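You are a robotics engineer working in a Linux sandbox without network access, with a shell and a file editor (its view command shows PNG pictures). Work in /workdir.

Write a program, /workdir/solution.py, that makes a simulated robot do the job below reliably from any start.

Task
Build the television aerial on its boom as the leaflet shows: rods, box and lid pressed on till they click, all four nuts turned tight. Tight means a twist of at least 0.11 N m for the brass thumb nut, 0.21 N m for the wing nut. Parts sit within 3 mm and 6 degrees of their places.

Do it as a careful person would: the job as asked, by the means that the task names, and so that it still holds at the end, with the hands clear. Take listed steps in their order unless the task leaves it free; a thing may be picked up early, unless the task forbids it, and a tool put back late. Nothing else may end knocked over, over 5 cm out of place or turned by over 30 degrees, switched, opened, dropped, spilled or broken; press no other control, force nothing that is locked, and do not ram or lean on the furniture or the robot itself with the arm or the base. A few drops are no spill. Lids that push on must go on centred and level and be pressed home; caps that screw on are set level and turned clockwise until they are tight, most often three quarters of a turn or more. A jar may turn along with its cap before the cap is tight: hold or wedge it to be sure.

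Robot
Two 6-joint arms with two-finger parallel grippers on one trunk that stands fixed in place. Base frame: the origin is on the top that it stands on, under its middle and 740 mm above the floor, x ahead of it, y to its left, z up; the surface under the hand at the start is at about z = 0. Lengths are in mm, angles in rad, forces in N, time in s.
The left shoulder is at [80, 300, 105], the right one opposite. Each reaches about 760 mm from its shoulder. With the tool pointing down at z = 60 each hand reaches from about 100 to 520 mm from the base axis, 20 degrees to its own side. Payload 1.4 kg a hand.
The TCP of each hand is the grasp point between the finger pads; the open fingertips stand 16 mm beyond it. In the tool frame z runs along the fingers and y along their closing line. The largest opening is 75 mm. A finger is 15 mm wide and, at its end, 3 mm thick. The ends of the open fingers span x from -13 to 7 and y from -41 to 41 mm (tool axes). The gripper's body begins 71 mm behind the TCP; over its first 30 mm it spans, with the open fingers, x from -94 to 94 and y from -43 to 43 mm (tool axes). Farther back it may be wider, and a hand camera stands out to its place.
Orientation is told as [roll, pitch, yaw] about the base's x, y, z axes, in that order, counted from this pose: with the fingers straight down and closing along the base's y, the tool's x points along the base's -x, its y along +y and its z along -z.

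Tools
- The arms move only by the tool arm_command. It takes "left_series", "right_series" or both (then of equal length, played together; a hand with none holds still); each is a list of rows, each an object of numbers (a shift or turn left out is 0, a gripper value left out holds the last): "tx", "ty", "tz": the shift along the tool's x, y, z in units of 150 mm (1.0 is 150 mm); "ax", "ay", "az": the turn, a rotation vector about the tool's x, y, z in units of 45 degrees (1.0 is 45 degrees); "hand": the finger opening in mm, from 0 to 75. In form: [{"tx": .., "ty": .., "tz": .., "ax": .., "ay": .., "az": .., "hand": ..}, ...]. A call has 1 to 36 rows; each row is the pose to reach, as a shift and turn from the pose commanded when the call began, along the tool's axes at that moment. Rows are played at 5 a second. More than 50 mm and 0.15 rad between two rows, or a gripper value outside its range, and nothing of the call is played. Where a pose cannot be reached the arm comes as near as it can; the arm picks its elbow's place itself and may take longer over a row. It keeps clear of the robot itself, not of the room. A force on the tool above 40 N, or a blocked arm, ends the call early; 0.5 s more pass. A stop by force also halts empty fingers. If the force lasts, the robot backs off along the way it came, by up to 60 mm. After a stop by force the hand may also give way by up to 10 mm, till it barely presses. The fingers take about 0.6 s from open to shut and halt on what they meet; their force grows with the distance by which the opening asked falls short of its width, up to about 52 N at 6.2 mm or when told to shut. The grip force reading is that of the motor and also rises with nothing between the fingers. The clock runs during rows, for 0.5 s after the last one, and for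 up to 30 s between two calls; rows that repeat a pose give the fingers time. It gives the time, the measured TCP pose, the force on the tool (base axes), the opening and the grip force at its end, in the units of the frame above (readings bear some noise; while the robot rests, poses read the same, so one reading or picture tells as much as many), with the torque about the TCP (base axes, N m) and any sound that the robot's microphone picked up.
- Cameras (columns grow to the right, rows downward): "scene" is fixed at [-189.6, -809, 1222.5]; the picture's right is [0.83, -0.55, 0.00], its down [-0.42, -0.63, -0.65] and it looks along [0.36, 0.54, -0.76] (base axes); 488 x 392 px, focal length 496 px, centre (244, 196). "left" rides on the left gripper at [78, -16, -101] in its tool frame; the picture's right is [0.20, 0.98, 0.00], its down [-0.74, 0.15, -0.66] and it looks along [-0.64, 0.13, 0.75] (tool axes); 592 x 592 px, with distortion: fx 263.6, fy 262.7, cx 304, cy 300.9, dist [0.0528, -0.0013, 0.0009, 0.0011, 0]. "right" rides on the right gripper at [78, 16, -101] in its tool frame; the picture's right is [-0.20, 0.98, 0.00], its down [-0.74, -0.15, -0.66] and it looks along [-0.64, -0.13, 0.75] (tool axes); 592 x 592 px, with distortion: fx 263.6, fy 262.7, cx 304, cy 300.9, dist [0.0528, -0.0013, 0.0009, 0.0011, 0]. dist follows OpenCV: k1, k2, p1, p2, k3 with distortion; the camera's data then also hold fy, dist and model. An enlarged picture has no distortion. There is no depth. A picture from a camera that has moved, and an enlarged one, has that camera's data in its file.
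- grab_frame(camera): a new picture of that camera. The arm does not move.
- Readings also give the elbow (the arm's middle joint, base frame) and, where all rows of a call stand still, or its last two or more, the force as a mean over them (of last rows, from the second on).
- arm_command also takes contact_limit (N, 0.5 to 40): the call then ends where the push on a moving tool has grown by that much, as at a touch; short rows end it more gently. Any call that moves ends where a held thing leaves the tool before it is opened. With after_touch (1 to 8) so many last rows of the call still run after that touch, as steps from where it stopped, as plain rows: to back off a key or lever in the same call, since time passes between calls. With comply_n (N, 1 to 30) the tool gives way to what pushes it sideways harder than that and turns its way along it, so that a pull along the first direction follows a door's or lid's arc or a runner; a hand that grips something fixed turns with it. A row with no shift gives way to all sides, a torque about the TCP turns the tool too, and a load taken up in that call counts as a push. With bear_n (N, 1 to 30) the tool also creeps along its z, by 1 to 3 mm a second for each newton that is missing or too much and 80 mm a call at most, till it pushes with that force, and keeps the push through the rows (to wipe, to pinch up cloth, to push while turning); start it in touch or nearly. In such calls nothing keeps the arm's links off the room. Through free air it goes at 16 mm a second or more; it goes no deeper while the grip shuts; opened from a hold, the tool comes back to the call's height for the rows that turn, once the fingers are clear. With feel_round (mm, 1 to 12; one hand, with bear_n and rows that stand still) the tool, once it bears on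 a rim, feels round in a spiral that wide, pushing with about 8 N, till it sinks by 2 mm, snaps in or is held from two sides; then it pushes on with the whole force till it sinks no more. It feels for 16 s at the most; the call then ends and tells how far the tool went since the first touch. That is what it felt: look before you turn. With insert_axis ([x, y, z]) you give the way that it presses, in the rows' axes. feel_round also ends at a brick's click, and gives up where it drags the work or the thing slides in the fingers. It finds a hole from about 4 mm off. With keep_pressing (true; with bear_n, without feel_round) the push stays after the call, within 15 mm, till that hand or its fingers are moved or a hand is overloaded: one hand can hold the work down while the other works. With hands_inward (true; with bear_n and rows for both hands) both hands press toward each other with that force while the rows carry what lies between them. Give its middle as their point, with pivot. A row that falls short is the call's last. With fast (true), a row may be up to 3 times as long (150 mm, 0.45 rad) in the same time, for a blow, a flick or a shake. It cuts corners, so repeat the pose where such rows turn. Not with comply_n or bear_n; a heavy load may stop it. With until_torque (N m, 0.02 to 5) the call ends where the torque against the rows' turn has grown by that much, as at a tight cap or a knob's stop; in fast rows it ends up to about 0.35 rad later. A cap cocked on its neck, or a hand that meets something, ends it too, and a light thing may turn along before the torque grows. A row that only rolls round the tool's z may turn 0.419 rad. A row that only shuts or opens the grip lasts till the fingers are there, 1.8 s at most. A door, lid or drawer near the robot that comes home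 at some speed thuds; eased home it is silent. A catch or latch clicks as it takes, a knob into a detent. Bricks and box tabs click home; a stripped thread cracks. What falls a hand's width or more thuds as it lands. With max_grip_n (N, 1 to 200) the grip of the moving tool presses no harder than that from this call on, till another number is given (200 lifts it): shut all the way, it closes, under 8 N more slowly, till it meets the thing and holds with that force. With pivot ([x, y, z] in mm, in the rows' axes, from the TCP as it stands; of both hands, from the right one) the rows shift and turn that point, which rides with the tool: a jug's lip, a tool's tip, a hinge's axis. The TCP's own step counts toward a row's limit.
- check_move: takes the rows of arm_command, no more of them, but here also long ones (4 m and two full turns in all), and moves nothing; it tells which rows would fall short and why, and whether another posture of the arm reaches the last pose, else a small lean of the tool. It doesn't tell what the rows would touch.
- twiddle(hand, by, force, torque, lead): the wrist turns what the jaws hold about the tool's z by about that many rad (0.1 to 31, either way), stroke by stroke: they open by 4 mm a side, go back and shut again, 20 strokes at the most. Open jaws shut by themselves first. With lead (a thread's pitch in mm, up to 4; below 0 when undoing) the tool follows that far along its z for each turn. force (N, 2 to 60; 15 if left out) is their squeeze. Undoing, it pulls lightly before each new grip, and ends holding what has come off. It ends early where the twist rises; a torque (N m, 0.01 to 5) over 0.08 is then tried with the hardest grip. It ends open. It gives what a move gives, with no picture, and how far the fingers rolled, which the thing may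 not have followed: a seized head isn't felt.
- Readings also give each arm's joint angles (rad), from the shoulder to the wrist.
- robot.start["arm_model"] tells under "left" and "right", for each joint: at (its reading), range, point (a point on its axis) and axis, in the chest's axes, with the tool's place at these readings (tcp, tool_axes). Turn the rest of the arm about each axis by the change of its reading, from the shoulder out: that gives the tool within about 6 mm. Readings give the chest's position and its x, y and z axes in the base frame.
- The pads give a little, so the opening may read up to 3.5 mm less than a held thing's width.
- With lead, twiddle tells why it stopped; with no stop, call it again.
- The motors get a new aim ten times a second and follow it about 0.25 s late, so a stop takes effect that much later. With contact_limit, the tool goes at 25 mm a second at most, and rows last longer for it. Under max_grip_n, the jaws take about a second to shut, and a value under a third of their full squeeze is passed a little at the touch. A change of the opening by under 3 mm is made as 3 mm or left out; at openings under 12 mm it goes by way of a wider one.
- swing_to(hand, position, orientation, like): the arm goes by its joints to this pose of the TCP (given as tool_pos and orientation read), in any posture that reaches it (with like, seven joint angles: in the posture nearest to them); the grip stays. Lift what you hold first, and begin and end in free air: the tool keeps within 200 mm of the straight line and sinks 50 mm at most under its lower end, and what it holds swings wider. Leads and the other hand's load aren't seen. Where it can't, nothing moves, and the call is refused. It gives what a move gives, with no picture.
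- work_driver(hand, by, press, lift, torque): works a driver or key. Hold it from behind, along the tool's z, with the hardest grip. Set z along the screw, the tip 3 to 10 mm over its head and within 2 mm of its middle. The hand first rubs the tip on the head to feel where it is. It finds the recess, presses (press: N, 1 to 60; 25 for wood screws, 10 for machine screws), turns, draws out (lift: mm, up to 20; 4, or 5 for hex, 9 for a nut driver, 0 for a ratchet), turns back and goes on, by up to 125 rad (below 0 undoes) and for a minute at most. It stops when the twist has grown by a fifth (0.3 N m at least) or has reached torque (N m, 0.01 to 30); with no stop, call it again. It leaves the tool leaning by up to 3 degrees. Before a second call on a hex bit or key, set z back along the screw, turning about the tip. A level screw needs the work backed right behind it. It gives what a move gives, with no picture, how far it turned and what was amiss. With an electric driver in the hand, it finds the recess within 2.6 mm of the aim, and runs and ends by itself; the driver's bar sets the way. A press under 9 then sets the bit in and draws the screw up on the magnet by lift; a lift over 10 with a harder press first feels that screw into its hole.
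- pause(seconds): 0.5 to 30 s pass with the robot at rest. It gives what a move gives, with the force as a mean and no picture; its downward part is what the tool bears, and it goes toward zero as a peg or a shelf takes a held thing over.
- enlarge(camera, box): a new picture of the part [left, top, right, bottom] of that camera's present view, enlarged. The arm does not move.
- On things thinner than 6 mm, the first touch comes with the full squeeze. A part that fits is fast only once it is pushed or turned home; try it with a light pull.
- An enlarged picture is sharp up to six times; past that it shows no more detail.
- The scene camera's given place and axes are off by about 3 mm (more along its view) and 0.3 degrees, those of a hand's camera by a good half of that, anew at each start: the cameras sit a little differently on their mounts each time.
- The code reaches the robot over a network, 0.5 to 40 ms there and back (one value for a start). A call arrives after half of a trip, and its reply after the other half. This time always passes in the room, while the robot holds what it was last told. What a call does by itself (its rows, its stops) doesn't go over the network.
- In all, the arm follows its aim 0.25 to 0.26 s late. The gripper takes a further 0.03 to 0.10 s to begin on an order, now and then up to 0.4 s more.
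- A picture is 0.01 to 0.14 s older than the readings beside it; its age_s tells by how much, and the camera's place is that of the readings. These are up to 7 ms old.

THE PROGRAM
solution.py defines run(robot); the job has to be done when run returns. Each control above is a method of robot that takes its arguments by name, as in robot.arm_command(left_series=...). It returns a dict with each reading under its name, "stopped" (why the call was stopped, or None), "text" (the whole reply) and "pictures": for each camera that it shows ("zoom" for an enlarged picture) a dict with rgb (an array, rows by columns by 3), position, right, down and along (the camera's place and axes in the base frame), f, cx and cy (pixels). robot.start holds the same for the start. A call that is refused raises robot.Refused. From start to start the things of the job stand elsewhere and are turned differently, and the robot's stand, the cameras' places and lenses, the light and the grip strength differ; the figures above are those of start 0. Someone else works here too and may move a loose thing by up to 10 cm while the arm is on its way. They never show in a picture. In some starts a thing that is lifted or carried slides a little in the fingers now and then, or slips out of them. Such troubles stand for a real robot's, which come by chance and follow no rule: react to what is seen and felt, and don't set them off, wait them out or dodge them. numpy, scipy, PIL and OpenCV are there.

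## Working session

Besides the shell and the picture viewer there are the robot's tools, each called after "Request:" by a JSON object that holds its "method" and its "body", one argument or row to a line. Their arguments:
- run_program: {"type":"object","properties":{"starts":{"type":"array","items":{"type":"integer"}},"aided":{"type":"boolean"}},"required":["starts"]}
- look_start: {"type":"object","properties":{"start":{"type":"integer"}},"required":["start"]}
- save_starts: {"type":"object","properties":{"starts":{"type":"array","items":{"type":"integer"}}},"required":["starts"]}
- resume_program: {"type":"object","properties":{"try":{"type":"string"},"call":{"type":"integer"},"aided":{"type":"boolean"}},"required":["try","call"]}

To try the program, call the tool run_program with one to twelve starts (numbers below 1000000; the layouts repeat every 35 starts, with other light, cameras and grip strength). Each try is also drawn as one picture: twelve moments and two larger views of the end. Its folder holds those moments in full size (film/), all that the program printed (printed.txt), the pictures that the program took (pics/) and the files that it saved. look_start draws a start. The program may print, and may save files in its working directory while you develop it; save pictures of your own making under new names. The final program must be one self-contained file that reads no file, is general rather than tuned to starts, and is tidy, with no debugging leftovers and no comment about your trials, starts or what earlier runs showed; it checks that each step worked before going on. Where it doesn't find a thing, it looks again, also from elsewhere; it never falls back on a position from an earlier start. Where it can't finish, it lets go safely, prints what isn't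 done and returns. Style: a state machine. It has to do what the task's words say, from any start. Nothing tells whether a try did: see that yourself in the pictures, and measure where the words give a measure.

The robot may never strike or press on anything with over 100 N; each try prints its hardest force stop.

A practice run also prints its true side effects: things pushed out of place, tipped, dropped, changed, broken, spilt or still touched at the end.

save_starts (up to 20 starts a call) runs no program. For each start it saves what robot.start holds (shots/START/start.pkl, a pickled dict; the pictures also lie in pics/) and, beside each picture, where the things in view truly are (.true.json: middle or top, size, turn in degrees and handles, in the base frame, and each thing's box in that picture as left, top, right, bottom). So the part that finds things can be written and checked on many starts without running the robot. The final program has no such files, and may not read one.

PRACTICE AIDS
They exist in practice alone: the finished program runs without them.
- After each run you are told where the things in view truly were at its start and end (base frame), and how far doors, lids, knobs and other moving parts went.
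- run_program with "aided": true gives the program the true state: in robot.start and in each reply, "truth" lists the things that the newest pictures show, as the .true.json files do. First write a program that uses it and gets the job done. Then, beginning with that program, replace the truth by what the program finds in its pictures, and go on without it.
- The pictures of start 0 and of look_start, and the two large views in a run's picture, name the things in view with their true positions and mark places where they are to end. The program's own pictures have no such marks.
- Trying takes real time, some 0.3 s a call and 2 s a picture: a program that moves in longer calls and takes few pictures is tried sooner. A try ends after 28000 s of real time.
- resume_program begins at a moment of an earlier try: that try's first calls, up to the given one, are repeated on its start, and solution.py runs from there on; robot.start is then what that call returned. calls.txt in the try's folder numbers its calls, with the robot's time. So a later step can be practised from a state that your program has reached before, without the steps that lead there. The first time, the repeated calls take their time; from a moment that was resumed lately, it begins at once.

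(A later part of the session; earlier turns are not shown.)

```bash
cd /workdir && cat src/i_grasp.py
```

```text
# ---------------------------------------------------------------------------
# Grasps, and chains of them that bring a part from where it lies to its seat
# ---------------------------------------------------------------------------

SLACK = 7.0                                  # between each open finger and the part
HOVER = 55.0                                 # how far behind a grasp the hand stops to look


@dataclass(eq=False)
class Grasp:
    pose: np.ndarray        # the tool, in the part's frame
    width: float
    cost: float             # 0 for a sure grasp
    mounts: bool = False    # whether the part can be put in its seat with it


def closing_axes(axis, angle):
    """Tool axes that close along this axis, pointing down (or along y) and then turned about it."""
    way = rot(axis * angle * DEG) @ (Y if axis[2] else -Z)
    return np.array([cross(axis, way), axis, way]).T


def pinches(axis, width, spot, beyond, angles, cost=0.0, mounts=False):
    """Grasps whose fingertips reach so far beyond a spot, from these directions (degrees)."""
    return [Grasp(pose(spot, closing_axes(axis, angle)) @ shift(0, 0, beyond - TIP), width,
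                  cost + mounts * abs(angle) / 60, mounts) for angle in angles]


def scoops(rest, axis, width, spot, tilts, cost=0.0):
    """Grasps of a spot that lies so low that the fingertips have to go right down to the table."""
    grasps, tips = [], fingers(width).points
    for sign, tilt in itertools.product((1, -1), tilts):
        R = closing_axes(unit(sign * (rest[:3, :3] @ axis) * (1, 1, 0)), tilt)
        heights = tips @ R[2]
        foot = np.average(tips @ R.T, 0, np.exp(heights.min() - heights))
        grasps.append(Grasp(inv(rest) @ pose((*(carry(rest, spot) - foot)[:2], 0.3 - heights.min()), R), width, cost))
    return grasps


def span(kind, G, margin=0.5):
    """How far to either side of the tool the part reaches, where the fingers pass."""
    x, y, z = carry(inv(G), kind.fine_skin).T
    between = y[(z < TIP + margin) & (x < 5.7 + margin) & (x > 0.9 * (z - TIP) - 5.1 - margin)]
    return np.abs(between).max(initial=0)


def rod_grasps(half):
    around = np.arange(0, 360, 15)
    grasps = pinches(Y, 16, (0, 0, 8), 3, (-30, -20, -10, 0, 10, 20, 30), mounts=True)
    grasps += pinches(Y, 16, (0, 0, 8), 4, (-45, 45), 0.3)
    grasps += pinches(X, 24, (0, 0, 5), -5, [s * a for s in (1, -1) for a in (38, 43, 48, 53, 128, 135, 142)], 0.2)
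    for s in (1, -1):
        grasps += pinches(X * s, 24, (0, 0, 15.5), 3, around[4:9], 0.4) + pinches(X * s, 24, (0, 0, -5.5), 3, around[16:21], 0.4)
        for axis, x in itertools.product((Y, Z), (26, half - 16)):
            grasps += pinches(axis, 6, (s * x, 0, 5), 4, [a for a in around if abs(math.cos(a * DEG)) > 0.65], 0.5 + x / 100)
    return grasps


def grasp_table():
    upright, tilted, around = (-30, -20, -10, 0, 10, 20, 30), (-48, -40, 40, 48), np.arange(0, 360, 15)
    table = {
        ROD: rod_grasps(64), REFLECTOR: rod_grasps(115),
        BLOCK: pinches(X, 18, (0, 0, 7), 4, upright, mounts=True) + pinches(X, 18, (0, 0, 7), 3, (150, 180, 210), 0.3)
        + [g for y in (26, -26) for axis, width in ((X, 20), (Z, 22))
           for g in pinches(axis, width, (0, y, 11), 5, (*around, -50, 50), 0.5)]
        + [g for y in (26, -26) for g in pinches(X, 20, (0, y, 16), 4, (-52, -48, 48, 52), 0.8)]
        + pinches(Y, 72, (0, 0, 11), 4, around, 2),
        STRAP: pinches(X, 18, (0, 0, 14), 6, upright, mounts=True) + pinches(X, 18, (0, 0, 14), 5, tilted, 0.2)
        + pinches(X, 18, (0, 0, 12), 2, (150, 180, 210), 0.3) + pinches(Y, 72, (0, 0, 2), 4, around, 2),
        WING_NUT: pinches(X, 30, (0, 0, 17.5), 3.5, (0,), mounts=True) + pinches(X, 30, (0, 0, 17.5), 4, around, 0.3)
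        + [g for rest in WING_NUT.rests[1:] for g in scoops(rest, X, 30, (0, 0, 17.5), (-47, -44, -30, -15, 0, 15, 30, 36, 38), 0.3)],
        BASE: pinches(Y, 35.6, (0, 0, 7), 2.6, (-8, 0, 8), mounts=True) + pinches(Y, 43, (0, 0, 1.5), 5, around, 0.5)
        + pinches(X, 47.8, (0, 0, 17), 3, around, 1) + pinches(X, 23.6, (0, 0, -7), 3, around, 1),
        DIPOLE: [g for s in (1, -1) for g in pinches(Y * s, 13.8, (0, 0, 22), 5, upright, mounts=True)
                 + pinches(Y * s, 13.8, (0, 0, 22), 5, tilted, 0.3) + pinches(X * s, 23.6, (0, 0, 23), 5, around, 0.5)
                 + pinches(X * s, 23.6, (0, 0, 4), 3, around, 0.8)],
        BOARD: pinches(Y, 14.4, (0, 0, 7), 2.5, (-20, -10, 0, 10, 20), mounts=True)
        + pinches(Y, 14.4, (0, 0, 8), 2, (-48, -40, -30, 30, 40, 48), 0.4) + pinches(X, 12, (0, 0, 8), 2, upright + tilted, 0.4)
        + pinches(X, 58, (0, 0, 1), 4, around, 1) + pinches(Y, 22, (0, 0, 1), 4, around, 1),
        THUMB_NUT: pinches(X, 14, (0, 0, 17), 6.5, (0,), mounts=True) + pinches(X, 14, (0, 0, 9), 3, (*around, -40, 40), 0.3),
        LID: pinches(Y, 43, (0, 0, 30), 2.5, (0,), mounts=True) + pinches(Y, 43, (0, 0, 20), 5, around, 0.3)
        + pinches(Z, 35, (0, 0, 17.5), -8, around, 0.5)}
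    return {kind: [g for g in grasps if 0 < span(kind, g.pose) < g.width / 2 + 0.6] for kind, grasps in table.items()}


GRASPS = grasp_table()


def opening_for(width):
    return min(75, round(width + 2 * SLACK))


def awkwardness(margin):
    """The cost of a posture with this margin to the joints' ends."""
    return np.where(margin > 0.004, np.clip(1 - margin / 0.15, 0, 1) ** 2, np.inf)


def access_cost(around, T, opening, rise=30.0, back=HOVER):
    """How awkward it is to bring the open hand to these poses, along itself or from above, with the camera's view free."""
    poses = np.array([T, T @ shift(0, 0, -15), T @ shift(0, 0, -back), shift(0, 0, rise) @ T])
    q, margin = around.arm.solve(poses)
    cost = awkwardness(margin.min(0))
    able = np.isfinite(cost)
    tips = around.tight.clearance(hand_points(opening)[0], poses[:, able]).min(0)
    bulk = around.bulk_clearance(q[:, able], poses[:, able], opening).min(0)
    blind = around.tight.clearance(np.linspace((70, 0, -102), (8, 0, -4), 14), T[able]) < 0
    cost[able] += np.where((tips > 0) & (bulk > 3), np.clip(1 - bulk / 14, 0, 1) ** 2 + blind, np.inf)
    return cost


def setting_down(kind, rest, G, width, lenient=False):
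    """The pose in which a part that is held so can be let go to settle at a rest, and the risk of that.

    The part is tilted about the closing line if the hand would meet the table otherwise; leniently, also raised a little."""
    tips, body = hand_points(opening_for(width))
    rock = (kind.rock if rest is kind.rests[0] else 0.001) + 3.1 * DEG * lenient
    axis, tilts = (rest @ G)[:3, 1], sorted(np.arange(-45, 46, 3) * DEG, key=abs)
    least, most = -kind.leeway(rest, -axis) - 3.1 * DEG * lenient, kind.leeway(rest, axis) + 3.1 * DEG * lenient
    for bold, drop, tilt in itertools.product((False, True), (0, 1.5, 3.5) if lenient else (0,), tilts):
        if (abs(tilt) > rock and least < tilt < most) if bold else abs(tilt) <= rock:
            P = turn(axis, tilt) @ rest
            P[2, 3] += drop - kind.underside(P)
            if carry(P @ G, tips)[:, 2].min() > 0 and carry(P @ G, body)[:, 2].min() > 5:
                return P, 2 * (abs(tilt) + 0.1 * drop + bold)
    return None, 0.0


@functools.lru_cache(None)
def hands_at_rests(kind):
    """For each rest: the grasps that clear the table, as their numbers, tool poses and the risks of letting go."""
    table = []
    for rest in kind.steady_rests:
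        rows = []
        for (i, grasp), twin in itertools.product(enumerate(GRASPS[kind]), kind.twins[::1 + len(kind.twins) // 8]):
            P, risk = setting_down(kind, rest, twin @ grasp.pose, grasp.width)
            if P is not None:
                rows.append((i, P @ twin @ grasp.pose, risk))
        table.append([np.array(column) for column in zip(*rows)])
    return table


@dataclass
class Hold:
    """One way to put a hand round a part."""
    arm: Arm
    grasp: Grasp            # None for shut fingers that drag the part
    tool: np.ndarray
    opening: int
    cost: float

    def follow(self, part, P):
        """The part has been found at a new pose: move the hold with it, but not into the table."""
        part.pose, self.tool = P, P @ inv(part.pose) @ self.tool
        floor = np.clip(part.kind.underside(P), -3 * self.arm.height_doubt, 3)
        self.tool[2, 3] += max(0.0, floor + 0.3 - carry(self.tool, hand_points(self.opening)[0])[:, 2].min())


class Planner:
    """Finds the cheapest chain of grasps from where a part lies to its seat, setting it down between them.

    A table of costs has a column for each arm and grasp.  The costs at the places for setting down
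    are first guessed from the arms' reach, and worked out in full where a chain makes use of them."""
    REGRASP = 1.2
    SKEWS = [(yaw, side) for yaw in (0, 15, -15, 30, -30, 42, -42) for side in (0, 10, -10)]

    def __init__(self, cell, part, seat):
        self.cell, self.part, self.kind, self.seat = cell, part, part.kind, seat
        self.grasps = GRASPS[part.kind]
        self.around = [cell.obstacles(arm, part) for arm in cell.arms]
        self.own = np.tile([grasp.cost for grasp in self.grasps], 2)
        self.last = self.row(self.holds(seat.pose(cell.boom), [grasp.mounts for grasp in self.grasps], self.SKEWS[:1], seat.entry + 8, 20))
        self.places, self.checked = [], set()
        self.put = self.take = np.zeros((0, len(self.own)))

    def row(self, holds):
        return np.array([holds[column].cost if column in holds else np.inf for column in range(len(self.own))])

    def best_holds(self, numbers, tools, widths, costs, *room):
        """Of these tool poses, the best for each arm and grasp."""
        holds, openings = {}, np.array([opening_for(width) for width in widths])
        costs = costs + self.cell.mistrust(tools)
        for (k, around), opening in itertools.product(enumerate(self.around), np.unique(openings).tolist()):
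            chosen = np.flatnonzero(openings == opening)
            for j, cost in zip(chosen, access_cost(around, tools[chosen], opening, *room) + costs[chosen]):
                column = k * len(self.grasps) + numbers[j]
                if cost < (holds[column].cost if column in holds else np.inf):
                    holds[column] = Hold(around.arm, self.grasps[numbers[j]], tools[j], opening, cost)
        return holds

    def holds(self, P, allowed, skews, *room):
        """The holds of the part at a pose.  A hand that comes askew squares the part as it shuts."""
        options = []
        for i, twin in itertools.product(np.flatnonzero(allowed), self.kind.twins):
            grasp = self.grasps[i]
            T = P @ twin @ grasp.pose
            pinch, level_way = carry(T, (0, 0, TIP - 4)), unit(cross(T[:3, 1], Z))
            for yaw, side in skews if T[2, 2] < -0.5 else ():
                tool = pose(pinch, rot(Z * yaw * DEG) @ rot(level_way * side * DEG)) @ pose(-pinch) @ T
                options.append((i, tool, abs(yaw) / 25 + abs(side) / 12))
        if not options:
            return {}
        numbers, tools, costs = (np.array(column) for column in zip(*options))
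        able = np.max([around.arm.solve(tools)[1] for around in self.around], axis=0) > 0
        able &= (tools[:, 2, :3] @ hand_points(20)[1].T).min(1) + tools[:, 2, 3] > 0
        widths = np.array([max(self.grasps[i].width, 2 * span(self.kind, inv(P) @ T) if cost and ok else 0)
                           for i, T, cost, ok in zip(numbers, tools, costs, able)])
        able &= (widths < 58) | (costs == 0)
        widths = np.where(costs > 0, 4 * np.ceil(widths / 4), widths)
        return self.best_holds(numbers[able], tools[able], widths[able], costs[able], *room)

    def free_spots(self):
        """Roomy spots of the table, within easy reach."""
        heights = self.around[0].tight
        room = cv2.distanceTransform((heights.cells[::5, ::5] == 0).astype(np.uint8), cv2.DIST_L2, 3) * 5
        xy = np.stack(np.mgrid[:room.shape[0], :room.shape[1]], -1) * 5 + heights.CORNER
        reach = np.min([np.abs(np.linalg.norm(xy - arm.base[:2], axis=2) - 290) for arm in self.cell.arms], axis=0)
        (near, _), (right, left) = WORK_AREA
        x, y = np.moveaxis(xy - self.cell.boom[:2, 3], -1, 0)
        room = np.minimum(room, np.maximum(np.abs(x) - np.where(np.abs(y - 130) < 80, 130, 80), np.abs(y) - 300))
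        merit = np.minimum(room, 80) * (reach < 125) * (x > near + 50) * (y > right + 50) * (y < left - 50) - reach / 8
        spots = []
        while len(spots) < 12 and merit.max() > 20:
            spots.append(xy.reshape(-1, 2)[np.argmax(merit)])
            merit[np.linalg.norm(xy - spots[-1], axis=2) < 75] = 0
        return spots

    def add_places(self):
        """Add poses for setting the part down, with hopeful costs."""
        frames = [shift(*spot, 0) @ turn(Z, yaw * DEG) for spot in self.free_spots() for yaw in range(0, 360, 30)]
        for number, (rest, columns) in enumerate(zip(self.kind.rests, hands_at_rests(self.kind))):
            fits = [F for F in frames if self.around[0].loose.clearance(self.kind.skin, F @ rest) > -0.5]
            if not (columns and fits):
                continue
            numbers, tools, risks = columns
            T = np.array(fits)[:, None] @ tools
            put, take = np.full((2, len(fits), len(self.own)), np.inf)
            for k, around in enumerate(self.around):
                costs = awkwardness(around.arm.solve(T @ shift(0, 0, -HOVER / 2))[1])
                for j, column in enumerate(k * len(self.grasps) + numbers):
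                    put[:, column] = np.minimum(put[:, column], costs[:, j] + risks[j])
                    take[:, column] = np.minimum(take[:, column], costs[:, j] + (np.inf if risks[j] else 0))
            ends = np.array([self.part.core, self.seat.pose(self.cell.boom)[:3, 3]])
            self.places += [(F, number, np.linalg.norm(ends - F[:3, 3], axis=1).sum() / 1500) for F in fits]
            self.put, self.take = np.r_[self.put, put], np.r_[self.take, take]

    def check(self, index):
        """Work out the costs at one place in full."""
        frame, number, _ = self.places[index]
        numbers, tools, risks = hands_at_rests(self.kind)[number]
        widths = np.array([self.grasps[i].width for i in numbers])
        self.put[index] = self.row(self.best_holds(numbers, frame @ tools, widths, risks))
        self.take[index] = np.where(np.isfinite(self.take[index]), self.put[index], np.inf)
        self.checked.add(index)

    def values(self):
        """The cost of the rest of the chain: from each hold, and from each place."""
        held, fixed = self.last, self.REGRASP + np.array([place[2] for place in self.places])
        for _ in range(4):
            lying = fixed + (self.take + self.own + held).min(1)
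            held = np.minimum(self.last, (self.put + lying[:, None]).min(0, initial=np.inf))
        return held, lying

    def chain(self, first):
        """The cheapest chain that begins with these costs: its cost, its first column, and its places."""
        while True:
            held, lying = self.values()
            column = start = np.argmin(first + held)
            cost, places = first[start] + held[start], []
            while np.isfinite(cost) and held[column] < self.last[column] and len(places) < 5:
                places.append(np.argmin(self.put[:, column] + lying))
                column = np.argmin(self.take[places[-1]] + self.own + held)
            if self.checked.issuperset(places):
                return cost, start, places
            for index in set(places) - self.checked:
                self.check(index)

    def first_hold(self):
        """The cost of the chain, and the hold to begin it with, or None if there is no chain."""
        best = (math.inf, None)
        for skews, enough in ((self.SKEWS[:1], self.REGRASP), (self.SKEWS[:1], 4.4), (self.SKEWS, math.inf)):
            if enough > self.REGRASP and not self.places:
                self.add_places()
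            holds = self.holds(self.part.pose, np.ones(len(self.grasps)), skews)
            cost, column, _ = self.chain(self.row(holds) + self.own)
            if cost < best[0]:
                best = cost, holds[column]
            if best[0] < enough:
                break
        return best

    def destination(self, arm, G, width, opening):
        """Where best to set down the part, which is held so: the part's pose there, or None."""
        if not self.places:
            self.add_places()
        around = self.around[self.cell.arms.index(arm)]
        frames, numbers = np.array([place[0] for place in self.places]), np.array([place[1] for place in self.places])
        costs, poses = np.full(len(frames), np.inf), frames.copy()
        for (number, rest), twin in itertools.product(enumerate(self.kind.steady_rests), self.kind.twins):
            P, risk = setting_down(self.kind, rest, twin @ G, width, True)
            if P is not None:
                chosen = np.flatnonzero(numbers == number)
                tools = frames[chosen] @ P @ twin @ G
                cost = access_cost(around, tools, opening) + risk + self.cell.mistrust(tools)
                better = chosen[cost < costs[chosen]]
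                poses[better], costs[chosen] = frames[better] @ P @ twin, np.minimum(costs[chosen], cost)
        while True:
            total = costs + self.values()[1]
            best = np.argmin(total)
            if best in self.checked or total[best] == np.inf:
                return poses[best] if total[best] < np.inf else None
            self.check(best)


def find_pull(cell, part, gain):
    """A place for the shut fingers behind a part, and the way along which they can drag it to a spot that is handier by this gain."""
    kind, best = part.kind, (math.inf, None, None)
    balance, skin = carry(part.pose, kind.balance) * (1, 1, 0), carry(part.pose, kind.skin)
    surroundings = balance + np.vstack([circle((0, 0, 0), Z, kind.spread + r) for r in (12, 25, 45)])
    heights, body = cell.obstacles(cell.arms[0], part).tight, Heights(solids_of(kind.shape, part.pose), 1)
    tips = hand_points(0)[0][hand_points(0)[0][:, 2] > -25]

    def badness(way):
        far = min(norm(balance + way - arm.base) for arm in cell.arms)
        return max(far - 450, 200 - far, 0) / 60 + 4 * np.mean(heights.above(surroundings + way) < 0)

    def way_cost(way):
        """A long part follows the fingers best when it lies across the way."""
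        return badness(way) + np.ptp(skin @ way) / np.ptp(skin @ cross(Z, way))

    def hooks(arm, way, swings, sides):
        """Tool poses just behind the part, from which the fingers catch it; and what each costs."""
        heading, backs = math.atan2(*(balance - arm.base)[1::-1]), np.arange(-20, 70, 2.0)[:, None] * unit(way)
        least = way_cost(way)
        for swing, side, lean, roll, height in itertools.product(swings, sides, (0, 0.3, 0.6, 0.7, 0.8, 0.9, 1.0, 1.05),
                                                                 np.linspace(-1.5, 1.5, 7), (3, 0.55 * skin[:, 2].max())):
            cost = least + lean / 2 + abs(swing) + abs(side) + height / 20
            if cost < best[0]:
                R = tool_axes(heading + swing, lean, roll)
                T = pose(balance + side * kind.spread * cross(Z, unit(way)) - R @ (0, 0, TIP), R)
                T[2, 3] += height - carry(T, tips)[:, 2].min()
                touching = np.flatnonzero(body.above(carry(T, tips) - backs[:, None]).min(1) < -2)
                if len(touching):
                    yield pose(-backs[touching[-1]] - 6 * unit(way)) @ T, cost

    ways = [length * rot(Z * angle * DEG) @ X for angle in range(0, 360, 15) for length in (35, 60, 90)]
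    ways = [way for way in ways if badness(way) < badness(0) - gain
            and heights.above(skin * (1, 1, 0) + np.linspace(15 * unit(way), way, 8)[:, None]).min() >= 0]
    arms = [arm for arm in cell.arms if norm(balance - arm.base) < 760]
    for swings, sides in (((0,), (0,)), ((0.25, -0.25), (0,)), ((0,), (0.8, -0.8)), ((0.75, 0.5, 0.25, -0.25, -0.5, -0.75), (0, 0.8, -0.8))):
        for way, arm in itertools.product(sorted(ways, key=way_cost)[:10], arms):
            options = list(hooks(arm, way, swings, sides))
            if options:
                tools, costs = (np.array(column) for column in zip(*options))
                own = costs + cell.mistrust(tools)
                for share in np.linspace(0, 1, 5):
                    able = costs < best[0]
                    costs[able] = np.maximum(costs[able], own[able] + access_cost(cell.obstacles(arm, part), pose(share * way) @ tools[able], 0))
                if costs.min() < best[0]:
                    best = costs.min(), Hold(arm, None, tools[np.argmin(costs)], 0, costs.min()), way
        if best[1]:
            break
    return best[1:]
```

```bash
cd /workdir && cat src/j_hands.py src/z_job.py
```

```text
# ---------------------------------------------------------------------------
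# Taking parts up, setting them down and dragging them
# ---------------------------------------------------------------------------

GRIP = 30.0                                  # N


class Load:
    """A part in a hand.  G is the tool's pose in the part's frame."""

    def __init__(self, cell, part, hold):
        self.cell, self.part, self.kind, self.arm, self.grasp = cell, part, part.kind, hold.arm, hold.grasp
        self.opening, self.G = hold.opening, inv(part.pose) @ hold.arm.pose
        self.origin, self.width = hold.arm.pose, hold.arm.opening + 1

    @property
    def points(self):
        return carry(inv(self.G), self.kind.skin)

    @property
    def gone(self):
        return self.arm.opening < min(2.0, self.width - 2)

    def hand(self):
        return gripper(round(self.arm.opening + 1)), self.arm.pose

    def moved(self, stopped):
        self.part.pose = self.arm.pose @ inv(self.G)
        if stopped or self.gone:
            raise Trouble(f"a move with the {self.kind.name} was stopped: {stopped or 'it is gone'}")

    def move(self, T, **options):
        self.moved(self.arm.glide(T, **options))

    def lift(self, least=0.0):
        """Raise the part straight up, until it is above whatever is under it."""
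        rise = max(least, 10 - self.cell.obstacles(self.arm).tight.clearance(self.points, self.arm.pose))
        if rise > 0:
            self.move(shift(0, 0, rise) @ self.arm.pose, step_mm=12)

    def carry_to(self, T):
        q, margin = self.arm.solve(T)
        if margin < 0:
            raise NoWay("a pose is out of reach")
        self.cell.travel(self.arm, q, self.points)
        self.moved(None)

    def squared(self):
        """G, with the gripped faces flat on the pads and midway between them."""
        own = min((inv(twin @ self.grasp.pose) @ self.G for twin in self.kind.twins), key=lambda M: norm(rotvec(M[:3, :3])))
        pinch = (0, 0, TIP - 4)
        M = pose(pinch) @ turn(unit(cross(Y, own[1, :3])), angle_between(Y, own[1, :3])) @ pose(np.negative(pinch))
        return self.G @ M @ shift(0, -(own @ M)[1, 3], 0)

    def examine(self, view, starts, slide_mm, turn_deg):
        """Find how the part sits in the hand.  Returns whether it shows there."""
        axes = self.arm.pose[:3, :3]
        doubt = np.linalg.inv(trust((slide_mm, 0.6, slide_mm), (2, turn_deg, 2), axes))
        fits = []
        for G in starts:
            expected = self.arm.pose @ inv(G)
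            about = lever(expected[:3, 3] - carry(self.arm.pose, (0, 0, TIP - 4)))
            fits.append(seek(self.kind.shape, expected, view, about @ doubt @ about.T, [self.hand()], 300))
        found = max(fits, key=lambda f: f.score)
        if found.score > 0.5:
            self.part.pose, self.G = found.pose, inv(found.pose) @ self.arm.pose
        return found.score > 0.5

    def check(self, *guesses):
        """Look how the part sits in the hand: it may have slid or swung there."""
        if self.examine(self.arm.look(self.close_up(), 1.3), [*guesses, self.G], 2.0, 5.0):
            return
        pinch = shift(0, 0, TIP - 4)
        swings = [self.squared() @ pinch @ turn(Y, angle * DEG) @ inv(pinch) for angle in (0, 15, -15, 32, -32, 55, -55)]
        if not self.examine(self.arm.look(self.close_up(), 1.7), swings, 4.0, 8.0):
            raise Trouble(f"the {self.kind.name} does not show in the hand")

    def close_up(self):
        """Points round what the camera needs to see of the part."""
        points = self.points[np.linalg.norm(self.points - (0, 0, TIP), axis=1) < 55]
        return carry(self.arm.pose, points)


class Hands(Cell):
    def approach(self, part, hold):
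        """Bring the hand near a part and look.  Returns whether the part still lies as it did."""
        arm, before = hold.arm, part.pose
        self.travel(arm, arm.solve(hold.tool @ shift(0, 0, -HOVER))[0], hand=hold.opening)
        view = arm.look()
        found = refind(part, view, self.blockers(arm), self.floor(part.core))
        if found.score > 0.55:
            hold.follow(part, found.pose)
        else:
            self.forget(part)
        self.notice(arm, view, without=part)
        moved, reachable = gap(before, part.pose), arm.solve(hold.tool)[1] > -0.01
        if part not in self.parts or not reachable:
            self.failed_holds.append(hold.tool)
        return part in self.parts and reachable and norm(moved[:2]) < 8 and norm(moved[3:]) < 0.2

    def close_on(self, part, hold):
        """Go the last way to a part and shut the fingers on it.  Returns the load."""
        arm = hold.arm
        stopped = arm.glide(hold.tool @ shift(0, 0, -14), step_mm=20)
        near = carry(part.pose, part.kind.skin)
        view = arm.look(near[np.linalg.norm(near - hold.tool[:3, 3], axis=1) < 60], 1.35)
        about = lever(part.pose[:3, 3] - hold.tool[:3, 3])
        found = seek(part.kind.shape, part.pose, view, about @ np.linalg.inv(trust(2, (0.6, 0.6, 2))) @ about.T, self.blockers(arm))
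        if found.score > 0.6:
            hold.follow(part, found.pose)
        elif found.score < 0.3 and found.seen > 60:
            raise Trouble(f"the {part.kind.name} is no longer under the hand")
        stopped = stopped or arm.glide(hold.tool, step_mm=5)
        arm.settle(hold.tool)
        if stopped or apart(arm.pose, hold.tool)[0] > 4.5:
            raise Trouble(f"the fingers met something at the {part.kind.name}")
        arm.grip(0, max_grip_n=GRIP)
        load = Load(self, part, hold)
        if not hold.grasp.width - 4 < load.width < 2 * span(part.kind, load.G, 3) + 3:
            raise Trouble(f"the fingers did not shut on the {part.kind.name}")
        part.held = True
        return load

    def bring_over(self, load, P):
        """Carry the load to above a place.  Returns whether the place is still free, and the part sits as it did."""
        arm, before = load.arm, load.G
        try:
            load.carry_to(shift(0, 0, 30) @ P @ load.G)
        except Trouble:
            self.failed_holds.append(P @ load.G)
            raise
        load.check()
        self.notice(arm, arm.look())
        distance, angle = apart(before, load.G)
        return distance < 3 and angle < 0.1 and self.obstacles(arm).tight.clearance(load.kind.skin, P) > -0.5

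    def set_down(self, load, P):
        arm, T = load.arm, P @ load.G
        near = shift(0, 0, 5) @ T
        way = np.r_[line_between(arm.pose, near, 15), line_between(near, shift(0, 0, -1) @ T, 3)]
        load.moved(arm.follow(arm.solve(way)[0]))
        self.let_go(load, -HOVER * T[:3, 2])
        load.part.pose = load.kind.settled(P)

    def put_back(self, load):
        """Lower the load where it was taken up until it touches, however it sits in the hand."""
        arm = load.arm
        if apart(arm.pose, load.origin)[0] > 45:
            load.carry_to(shift(0, 0, 35) @ load.origin)
        arm.glide(shift(0, 0, 1.5) @ load.origin, step_mm=4, contact_limit=14)
        load.part.pose = arm.pose @ inv(load.G)
        self.let_go(load, -HOVER * arm.pose[:3, 2])

    def let_go(self, load, way):
        load.arm.grip(max(load.opening, min(load.arm.opening + 8, 75)))
        load.part.held = False
        load.arm.withdraw(way)

    def back_off(self, arm):
        """Open the fingers a little and draw the hand out, along itself or upward."""
        if arm.hand == 0:
            arm.grip(min(arm.opening + 14, 75))
        for way in (-35 * arm.pose[:3, 2], 35 * Z, 20 * Z):
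            if self.obstacles(arm).far_clearance(arm.q, arm.pose, arm.opening) < 20:
                arm.withdraw(way)

    def drag(self, part, hold, way):
        end = pose(way) @ hold.tool
        for T in (shift(0, 0, 30) @ hold.tool, hold.tool, end, pose(35 * Z - 8 * unit(way)) @ end):
            if hold.arm.glide(T, step_mm=6):
                raise Trouble(f"the fingers met something as they dragged the {part.kind.name}")
        part.pose = pose(way) @ part.pose

    def find_boom_at(self, seat, view, boom, doubt, hidden_by, guide=None):
        """The boom's pose as it shows round a seat, or None.  It is told by all that is on it, or by one kind of part."""
        shape, others = self.assembly(seat.part)
        place = np.eye(4)
        if guide:
            others = [part for part in self.parts if part.mounted and part.kind is not guide]
            shape, place = guide.shape, next(inv(self.boom) @ part.pose for part in self.parts if part.mounted and part.kind is guide)
            hidden_by = hidden_by + [(BOOM, boom)]
        hidden_by = hidden_by + [(part.kind.shape, boom @ inv(self.boom) @ part.pose) for part in others]
        about = lever((boom @ place - seat.pose(boom))[:3, 3])
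        found = seek(shape, boom @ place, view, about @ np.linalg.inv(doubt) @ about.T, hidden_by)
        return found.pose @ inv(place) if found.score > 0.45 else None

    def find_at_seat(self, arm, seat, T):
        """Look for a part on its seat or on the way to it, where it was last known to have the pose T.

        Returns its pose in the seat's frame, or None."""
        kind, place = seat.kind, seat.pose(self.boom)
        view = arm.look(carry(place, slab((-55, 55), (-60, 60), 10)), 1.0)
        blockers = self.blockers(arm, seat.part)
        boom = self.find_boom_at(seat, view, self.boom, trust(2.5, 0.6), [blockers[0], (kind.shape, place)])
        place = place if boom is None else seat.pose(boom)
        yaw = math.atan2(*(inv(place) @ T)[1::-1, 0])
        yaws = (yaw + np.array([0, 30, -30, 60, -60, 90]) * DEG if kind is WING_NUT else [0.0])
        for heights, doubt in (((0,), trust(1.2, (2, 2, 6))), ((seat.stop + 3, seat.entry, seat.entry / 2), trust(3, 6))):
            fits = [seek(kind.shape, place @ shift(0, 0, height) @ turn(Z, a), view, np.linalg.inv(doubt), blockers, 250)
                    for height in heights for a in yaws]
            found = max(fits, key=lambda f: f.score)
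            if found.score > 0.55:
                return inv(place) @ found.pose
        return None


def refind(part, view, blockers, floor):
    """Fit a part that has been seen before, and may lie a little off from there."""
    slid = slide(part.kind.shape, [part.pose], view, 6 + 1.5 * view.height_doubt, blockers)
    starts = [part.pose] + slid + [part.kind.dropped(T, view, floor) for T in slid]
    return max((fit_lying(part.kind, T, view, blockers, floor, 3.0, 300, 0.62) for T in starts), key=lambda found: found.score)


# ---------------------------------------------------------------------------
# The job, as a state machine
# ---------------------------------------------------------------------------

class Job:
    """Each state is a method that returns the next state, or None at the end."""
    SETBACKS, MOVES, SEARCHES = 10, 24, 3    # allowed for one seat

    def __init__(self, robot):
        self.cell, self.seats = Hands(robot), seats()
        self.seat = self.part = self.planner = self.hold = self.load = self.fitter = self.way = None
        self.aside = False                   # the part is only to be moved out of the way
        self.at_seat = False                 # the part has been brought over its seat
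        self.setbacks = self.moves = self.searches = 0

    def run(self, state):
        while state:
            try:
                state = state()
            except Trouble as trouble:
                print(f"{state.__name__}: {trouble}")
                self.setbacks += 1
                state = self.after_trouble(state)

    def after_trouble(self, state):
        if state == self.finish:
            return self.report if self.setbacks > self.SETBACKS + 6 else self.finish
        if self.setbacks > self.SETBACKS:
            return self.finish
        if state in (self.approach, self.pick, self.drag):
            self.cell.failed_holds.append(self.hold.tool)
        return state if state in (self.set_up, self.calibrate, self.survey) else self.recover

    # Getting to know the room

    def set_up(self):
        cell = self.cell
        cell.park_both()
        cell.boom, share = find_boom(cell.robot)
        cell.leaflet, _ = scan_table(LEAFLET, scene_view(cell.robot), (520, 650), (-550, 550), 6)
        if share < 0.15:
            raise Trouble("the boom does not show")
        return self.calibrate

    def calibrate(self):
        self.cell.calibrate()
        return self.survey

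    def survey(self):
        cell = self.cell
        for place in cell.tiles():
            cell.scan(place)
        for part in cell.doubtful()[:8]:
            cell.look_again(part)
        cell.surveyed = True
        return self.choose

    def search(self):
        """Look for the part that is wanted next: at doubtful things first, then all over the table."""
        cell, kind = self.cell, self.seat.kind
        self.searches += 1
        alike = [part for part in cell.loose() if part.kind.colour == kind.colour and self.searches > 1]
        looks = [functools.partial(cell.look_again, part) for part in cell.doubtful() + alike]
        for look in looks + [functools.partial(cell.scan, place) for place in cell.tiles()]:
            look()
            if any(part.kind is kind for part in cell.loose()):
                return self.choose
        return self.search if self.searches < self.SEARCHES else self.finish

    def look_round(self):
        """Look for a part round the place where it was last known to be."""
        cell, part = self.cell, self.part
        cell.forget(part)
        for offset in ((0, 0, 0), (0, 0, 0), (90, 0, 0), (-90, 0, 0), (0, 100, 0), (0, -100, 0)):
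            if cell.missing(part.kind) > 0:
                cell.scan(part.core + offset, (260, 320, 400))
        return self.choose

    # Bringing a part to its seat

    def choose(self):
        cell = self.cell
        waiting = [seat for seat in self.seats if not seat.done]
        self.moves += 1
        if not waiting or self.moves > self.MOVES:
            return self.finish
        self.seat, self.at_seat = waiting[0], False
        if self.seat.part:
            return self.check_seat
        fitting = [part for part in cell.loose() if part.kind is self.seat.kind]
        if not fitting:
            return self.search
        fitting.sort(key=lambda part: (part is not self.part, part.score < 0.6, norm(part.core - self.seat.pose(cell.boom)[:3, 3])))
        in_the_way = cell.lying_at(self.seat) if self.moves < self.MOVES / 2 else []
        for part in in_the_way + fitting:
            seat = next((seat for seat in waiting if seat.kind is part.kind), None)
            if seat and self.plan(part, seat):
                self.aside = seat is not self.seat or any(other is not part for other in in_the_way)
                return self.approach
        self.part = fitting[0]
        return self.look_round

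    def plan(self, part, seat):
        """Find a hold that begins a chain to the seat, or else a way to drag the part.  Returns whether there is one."""
        underside = part.kind.underside(part.pose)
        part.pose = shift(0, 0, -underside * (underside < 4.5)) @ part.pose
        self.part, self.planner = part, Planner(self.cell, part, seat)
        cost, self.hold = self.planner.first_hold()
        if cost > 5.5:
            hold, self.way = find_pull(self.cell, part, 0.2 if self.hold or self.moves < 6 else -0.4)
            self.hold = hold or self.hold
        return self.hold is not None

    def approach(self):
        if self.cell.approach(self.part, self.hold):
            return self.pick if self.hold.grasp else self.drag
        return self.choose if self.part in self.cell.parts else self.look_round

    def drag(self):
        self.cell.drag(self.part, self.hold, self.way)
        return self.look_round

    def pick(self):
        self.load = load = self.cell.close_on(self.part, self.hold)
        load.lift(30)
        load.check(load.squared())
        self.fitter = Fitter(self.cell, load, self.seat)
        return self.fit if load.grasp.mounts and not self.aside and self.fitter.can_reach() else self.put_down

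    def put_down(self):
        load = self.load
        for _ in range(3):
            place = self.planner.destination(load.arm, load.G, load.width, load.opening)
            if place is not None and self.cell.bring_over(load, place):
                self.cell.set_down(load, place)
                self.load = None
                return self.choose
            self.planner = Planner(self.cell, self.part, self.planner.seat)
        self.cell.failed_holds.append(self.hold.tool)
        return self.put_back

    def put_back(self):
        self.cell.put_back(self.load)
        self.load = None
        return self.look_round

    def fit(self):
        self.at_seat = True
        self.fitter.hover()
        if not self.fitter.can_reach():
            raise Trouble(f"the {self.part.kind.name} has slid too far in the hand")
        self.fitter.enter()
        return {"rests": self.release, "clicks": self.press, "screws": self.screw}[self.seat.fixing]

    def press(self):
        self.seat.fixed = self.fitter.press()
        if not self.seat.fixed:
            raise Trouble(f"the {self.part.kind.name} has not clicked")
        return self.release

    def release(self):
        load, self.load = self.load, None
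        self.seat.part, load.part.mounted = load.part, True
        self.cell.let_go(load, 45 * Z)
        return self.check_seat

    def screw(self):
        """Turn tight the nut that is in the hand, or the one that has been left on its stud."""
        seat, load, self.load = self.seat, self.load, None
        seat.part, self.part.held, self.part.mounted = self.part, False, True
        winder = Winder(self.cell, self.fitter.arm, seat)
        if load is None:
            winder.come_down()
        winder.run_down()
        seat.fixed, seat.part.pose = True, winder.nut
        winder.arm.grip(winder.opening)
        winder.arm.withdraw(45 * Z)
        return self.check_seat

    def check_seat(self):
        """See how the part lies on its seat, now that it has been let go."""
        cell, seat, part = self.cell, self.seat, self.part
        place = seat.pose(cell.boom)
        found = cell.find_at_seat(cell.active, seat, part.pose) if seat.part and cell.active else None
        for _ in range(2):
            if found is None:
                found = cell.find_at_seat(cell.face(place[:3, 3], (190, 240, 300)), seat, part.pose)
        off = carry(np.eye(4) if found is None else found, seat.key) - seat.key
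        on_line = found is not None and norm(off[:2]) < 3 and found[2, 2] > math.cos(8 * DEG)
        if seat.fixed or on_line and seat.fixing == "rests" and off[2] < 3:
            part.pose = place @ level(found) @ shift(*-level(found)[:3, 3]) if on_line and seat.fixing == "screws" else place
            return self.tick_off
        if found is not None:
            part.pose = place @ found
        if on_line and seat.fixing == "screws" and off[2] < seat.entry - 2:
            return self.screw
        seat.part, part.mounted = None, False
        return self.look_round if found is None else self.choose

    def tick_off(self):
        self.seat.part, self.part.mounted, self.seat.done = self.part, True, True
        self.setbacks = self.moves = self.searches = 0
        if all(seat.done for seat in self.seats if seat.kind is self.part.kind):
            for part in self.cell.loose():
                if part.kind is self.part.kind:
                    part.kind, part.pose, part.score = UNKNOWN, shift(*part.core[:2], 0), 0.0
        return self.choose

    # Setbacks, and the end

    def recover(self):
        """Get the hand into free air, and find out where the part has got to."""
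        load, arm = self.load, self.cell.active
        if load and load.part.held:
            arm.grip(0)
            load.part.pose = arm.pose @ inv(load.G)
            if not load.gone:
                return self.recover_load
            load.part.held = False
        self.load = None
        if arm:
            self.cell.back_off(arm)
        if self.part is None or self.seat.done:
            return self.choose
        near_seat = norm((self.part.core - self.seat.pose(self.cell.boom)[:3, 3])[:2]) < 45
        return self.check_seat if self.at_seat and near_seat or self.seat.part else self.look_round

    def recover_load(self):
        load = self.load
        if "snap" in load.arm.heard and self.at_seat:
            self.seat.fixed = True
            return self.release
        load.lift()
        try:
            load.check()
        except Trouble:
            return self.put_back
        self.at_seat = False
        return self.put_down if self.setbacks < self.SETBACKS - 2 else self.put_back

    def finish(self):
        cell, load, self.load = self.cell, self.load, None
        if load and load.part.held and not load.gone:
            load.lift()
            cell.put_back(load)
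        if cell.active:
            cell.back_off(cell.active)
            cell.park()
        return self.report

    def report(self):
        waiting = [seat.kind.name for seat in self.seats if not seat.done]
        print("Not done: " + ", ".join(waiting) if waiting else "The aerial is built.")


def run(robot):
    job = Job(robot)
    job.run(job.set_up)
```

```bash
cd /workdir && cat src/k_mount.py src/l_screw.py
```

```text
# ---------------------------------------------------------------------------
# Bringing a held part onto its seat
# ---------------------------------------------------------------------------

FIRST_ROLL = -1.75                           # rad: the wrist's roll when it begins to turn a nut


class Search:
    """How likely the way in lies at each offset from where the pictures show it."""
    GRID = np.stack(np.mgrid[-3:3.1:0.25, -3:3.1:0.25], -1).reshape(-1, 2)
    CATCH = 0.9                              # mm by which a part may miss, and still go in

    def __init__(self):
        self.odds = (1 + (self.GRID ** 2).sum(1) / 2) ** -2.5

    def catches(self, across, axes=(1, 1)):
        return 0.85 / (1 + (np.linalg.norm((self.GRID - across) * axes, axis=-1) / self.CATCH) ** 6)

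    def best(self):
        return self.GRID[np.argmax(self.catches(self.GRID[:, None]) @ self.odds)]

    def missed(self, across, axes=(1, 1)):
        self.odds = self.odds * (1 - self.catches(across, axes))


class Fitter:
    """Is guided by pictures that show both the part and what it goes on.  boom is the boom's pose as this arm meets it."""

    def __init__(self, cell, load, seat):
        self.cell, self.load, self.arm, self.seat, self.boom = cell, load, load.arm, seat, cell.boom
        self.twin, self.arm.heard = np.eye(4), ""

    def can_reach(self):
        """Choose which way round the part goes on.  Returns whether the hand can take it there, held as it is."""
        seat, twins = self.seat, self.load.kind.twins
        if seat.fixing == "screws":
            twins = [turn(Z, yaw * DEG) for yaw in range(0, 360, 5)]
        lowest = 0.0 if seat.fixing == "clicks" else 2.5
        tools = np.array([seat.pose(self.cell.boom) @ shift(0, 0, lowest) @ twin @ self.load.G for twin in twins])
        costs = access_cost(self.cell.obstacles(self.arm), tools, self.load.opening, seat.entry + 5, 20)
        if seat.fixing == "screws":
            costs += 5 * np.abs(self.arm.roll(self.arm.solve(tools)[0]) - FIRST_ROLL)
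        self.twin = twins[np.argmin(costs)]
        return np.isfinite(costs.min())

    def tool_at(self, height):
        """The tool's pose with the part so high above its seat."""
        return self.seat.pose(self.boom) @ shift(0, 0, height) @ self.twin @ self.load.G

    def offset(self):
        """The nudge of the part's key point from its place, along the boom's axes."""
        key = shift(*self.seat.key)
        return gap(key, inv(self.seat.pose(self.boom)) @ self.arm.pose @ inv(self.load.G) @ inv(self.twin) @ key)

    @property
    def height(self):
        return self.offset()[2]

    def slopes(self):
        """How the offset changes with each joint."""
        key = carry(self.load.part.pose @ inv(self.twin), self.seat.key)
        return np.kron(np.eye(2), self.boom[:3, :3].T) @ lever(key - self.arm.pose[:3, 3]) @ self.arm.jacobian(self.arm.q)

    def find_boom(self, view, doubt, guide=None):
        hidden_by = [(self.load.kind.shape, self.load.part.pose), self.load.hand()]
        found = self.cell.find_boom_at(self.seat, view, self.boom, doubt, hidden_by, guide)
        self.boom = self.boom if found is None else found
        return found is not None

    def look_close(self, doubt_mm=1.2):
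        seat = np.clip(self.load.kind.skin, (-42, -42, -15), (42, 42, 0))
        if self.load.kind in (BASE, REFLECTOR, ROD):
            seat = np.r_[seat, [(0, -50, 0), (0, 42, 0)]]
        view = self.arm.look(np.r_[self.load.close_up(), carry(self.seat.pose(self.boom), seat)], 1.1)
        if not self.load.examine(view, [self.load.G], 0.6, 1.0):
            self.load.check()
        on_base = self.load.kind in (DIPOLE, BOARD, THUMB_NUT)
        if doubt_mm > 2 or not on_base:
            self.find_boom(view, trust((doubt_mm, doubt_mm, 0.1), 0.1))
        if on_base:
            self.find_boom(view, trust((1.0, 1.0, 0.1), 0.1), BASE)

    def hover(self):
        """Carry the part to above its seat, and look at both."""
        points = carry(self.seat.pose(self.boom), self.load.kind.skin)
        self.load.carry_to(self.tool_at(max(self.seat.entry + 14, 8 - self.cell.obstacles(self.arm).loose.above(points).min())))
        self.load.check()
        if not any(self.find_boom(self.arm.look(), trust(mm, 0.6)) for mm in (2.0, 5.0)):
            raise Trouble("the boom does not show under the hand")

    def steer(self, across, height):
        """Move the key point by the fewest joints: the wrist's for the side, the shoulder's for the height."""
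        off, J = self.offset(), self.slopes()
        miss = np.r_[np.subtract(across, off[:2]), height - off[2], -off[5]]
        miss[2:] *= np.abs(miss[2:]) > (1.2, 0.009 if self.seat.fixing != "screws" else np.inf)
        joints = [3, 4] + [1] * bool(miss[2]) + [5] * bool(miss[3])
        rows = [0, 1] + [2] * bool(miss[2]) + [5] * bool(miss[3])
        steps = np.zeros(6)
        steps[joints] = np.linalg.solve(J[np.ix_(rows, joints)], miss[np.minimum(rows, 3)])
        self.load.moved(self.arm.inch(steps))
        return np.abs(steps).max() > JUMP / 2

    def shoulder_step(self, height):
        """The shoulder alone raises or lowers the part nearly on its line."""
        return np.eye(6)[1] * (height - self.height) / self.slopes()[2, 1]

    def line_up(self, across):
        """Hold the part just above its entry, so that it will come down this far beside the middle."""
        entry = self.seat.entry
        for doubt_mm in (2.5, 1.2, 1.2, 1.2, 1.2):
            self.look_close(doubt_mm)
            off, drift = self.offset(), self.slopes()[:2, 1] / self.slopes()[2, 1]
            if norm(off[3:5]) > 0.06:
                self.load.move(self.tool_at(entry + 3.5), step_mm=4, step_rad=0.03)
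                continue
            close = norm(off[:2] - (off[2] - entry) * drift - across) < 0.45 and off[2] > entry
            if close and (abs(off[5]) < 0.015 or self.seat.fixing == "screws") or not self.steer(across + 2.5 * drift, entry + 2.5):
                return

    def enter(self):
        """Get the part onto its studs or into its hole, and down to its stop.

        A picture tells depth worst.  Where the part lands on the entry's rim, its height is known from that touch."""
        entry, stop, lifted, search = self.seat.entry, self.seat.stop, 0.0, Search()
        self.load.move(self.tool_at(entry + 3), step_mm=4, step_rad=0.03)
        for _ in range(14):
            self.line_up(search.best())
            self.load.moved(self.arm.follow(self.arm.q + np.outer((0.5, 1), self.shoulder_step(entry - 5.5))))
            self.look_close()
            if self.height > entry - 2.8 and "snap" not in self.arm.heard:
                lift = np.clip(lifted + self.height + 0.4 - entry, -2, 2) - lifted
                sight = carry(self.arm.pose, self.arm.mount[:3, 3]) - self.seat.pose(self.boom)[:3, 3] - entry * Z
                self.boom, lifted = pose(sight * lift / sight[2]) @ self.boom, lifted + lift
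                search.missed(self.offset()[:2])
                self.load.moved(self.arm.inch(self.shoulder_step(entry + 2.5)))
                continue
            self.load.move(self.tool_at(stop - 2), step_mm=3)
            self.look_close()
            if self.height < stop + 2.8 or "snap" in self.arm.heard:
                return
            search.missed(self.offset()[:2], (0, 1) if self.seat.fixing == "clicks" else (1, 1))
            self.load.move(self.tool_at(entry + 3), step_mm=3)
        raise Trouble(f"the {self.load.kind.name} does not go on")

    def press(self):
        """Returns whether the part has clicked home."""
        return "snap" in self.arm.heard or self.arm.press(self.tool_at(self.height))


# ---------------------------------------------------------------------------
# Turning a nut tight
# ---------------------------------------------------------------------------

@dataclass
class Thread:
    pitch: float            # mm
    tight: float            # N m, as the task asks
    behind: float           # rad by which the pads lag the nut, so that their squeeze helps to turn it


THREADS = {WING_NUT: Thread(1.0, 0.21, 0.13), THUMB_NUT: Thread(0.7, 0.11, 0.0)}


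class Winder:
    """Turns a nut that is on its stud, stroke by stroke.  nut is its pose as this arm meets it."""

    def __init__(self, cell, arm, seat):
        self.cell, self.arm, self.seat, self.kind, self.thread = cell, arm, seat, seat.kind, THREADS[seat.kind]
        self.grasp = next(grasp for grasp in GRASPS[seat.kind] if grasp.mounts)
        self.opening = self.grasp.width + 11
        self.nut = self.upright(seat.part.pose)
        self.G = inv(self.nut) @ arm.pose
        self.wanted = 1.35 * self.thread.tight + STIFFNESS[5] * np.clip(arm.friction[5], 0.007, 0.016)   # as read

    @staticmethod
    def upright(T):
        return shift(0, 0, T[2, 3]) @ level(T)

    def twist(self):
        return self.arm.reply[self.arm.side + "_torque"][2]

    def turned(self, angle):
        return self.nut @ shift(0, 0, -self.thread.pitch * angle / (2 * math.pi)) @ turn(Z, -angle)

    def room(self):
        """The turns, from here to the end of the wrist's roll."""
        turns = np.arange(0.13, 4.4, 0.13)
        q, margin = self.arm.solve(np.array([self.turned(a) @ self.G for a in turns]))
        return turns[np.cumprod((margin > 0.0) & (self.arm.roll(q) < -FIRST_ROLL + 0.2)) > 0]

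    def wind(self, turns, **options):
        """Turn the nut clockwise, bearing on it lightly.  Returns why the robot stopped early, or None."""
        path = self.arm.solve(np.array([self.turned(a) @ self.G for a in turns]))[0]
        stopped = self.arm.follow(path, push=-2.5 * Z, **options)
        short = (gap(self.turned(turns[-1]) @ self.G, self.arm.pose)[5] + 0.3) % (2 * math.pi) - 0.3
        self.nut = self.turned(turns[-1] - short)
        return stopped

    def regrip(self, force, behind):
        """Let go of the nut, turn the hand back as far as it goes, and take hold again."""
        arm, G = self.arm, turn(Z, behind) @ self.grasp.pose
        arm.grip(self.opening)
        now = gap(self.nut @ G, arm.pose)[5]
        backs = np.arange(-0.5, 0.75, 1 / len(self.kind.twins)) * 2 * math.pi
        rolls = arm.roll(arm.q) - 0.92 * (backs - now)
        q, margin = arm.solve(np.array([self.nut @ turn(Z, back) @ G for back in backs]))
        back = backs[(margin > 0) & (arm.roll(q) > FIRST_ROLL - 0.2) & (np.abs(arm.roll(q) - rolls) < 1)].max()
        turns = np.linspace(now, back, 3 + int(abs(back - now) / 0.13))[1:]
        rises = np.minimum(4, 8 * np.minimum(np.abs(turns - now), np.abs(back - turns)))
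        path = [self.nut @ shift(0, 0, rise) @ turn(Z, a) @ G for a, rise in zip(turns, rises)]
        stopped = arm.follow(arm.solve(np.array(path))[0])
        self.nut = self.nut @ turn(Z, back)
        self.look()
        arm.settle(self.nut @ G, 2.2)
        arm.grip(0, max_grip_n=force)
        self.G = inv(self.nut) @ arm.pose
        if stopped or abs(arm.opening - self.grasp.width + 1) > 3:
            raise Trouble(f"the fingers did not shut on the {self.kind.name}")

    def come_down(self):
        """Bring the open hand from free air round a nut that has been let go, and take hold."""
        arm = self.arm
        twin = max(self.kind.twins, key=lambda twin: arm.solve(self.nut @ twin @ self.grasp.pose)[1])
        self.nut = self.nut @ twin
        self.cell.travel(arm, arm.solve(shift(0, 0, 30) @ self.nut @ self.grasp.pose)[0], hand=self.opening)
        self.look()
        if arm.glide(self.nut @ self.grasp.pose, step_mm=6):
            raise Trouble(f"the fingers met something at the {self.kind.name}")
        self.regrip(GRIP, 0.0)

    def look(self):
        view = self.arm.look(carry(self.nut, self.kind.skin), 1.6)
        doubt = np.linalg.inv(trust((1.5, 1.5, 1.0), (0.7, 0.7, 6 if self.kind is WING_NUT else 0.1)))
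        found = seek(self.kind.shape, self.nut, view, doubt, self.cell.blockers(self.arm, self.seat.part))
        if found.score > 0.5:
            self.nut = self.upright(found.pose)

    def tighten(self):
        """Turn by small steps with the hardest grip.  Returns the greatest twist that has been read."""
        self.regrip(200, self.thread.behind)
        twists = [0.0, 0.0]
        for angle in np.arange(0.06, min(self.room()[-1], 1.6), 0.06):
            q = self.arm.solve(self.turned(angle) @ self.G)[0]
            if self.arm.send([q + self.arm.strain(q, -2.5 * Z) - self.arm.droop] * 2):
                break
            twists.append(self.twist())
            means = np.convolve(twists, np.ones(3) / 3, "valid")
            if means[-1] > self.wanted or means[-1] < 0.7 * means.max() > 0.7 * self.thread.tight:
                break
        self.nut = self.turned(-gap(self.nut @ self.G, self.arm.pose)[5])
        self.arm.send([self.arm.motors - self.arm.droop])
        return np.convolve(twists + [0], np.ones(3) / 3, "valid").max()

    def run_down(self):
        for _ in range(40):
            turns = self.room()
            stopped = len(turns) and self.wind(turns, until_torque=0.5 * self.thread.tight)
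            if (stopped or self.twist() > 0.7 * self.thread.tight) and self.tighten() > self.wanted - 0.03:
                return
            self.regrip(GRIP, self.thread.behind / 2)
        raise Trouble(f"the {self.kind.name} does not get tight")
```

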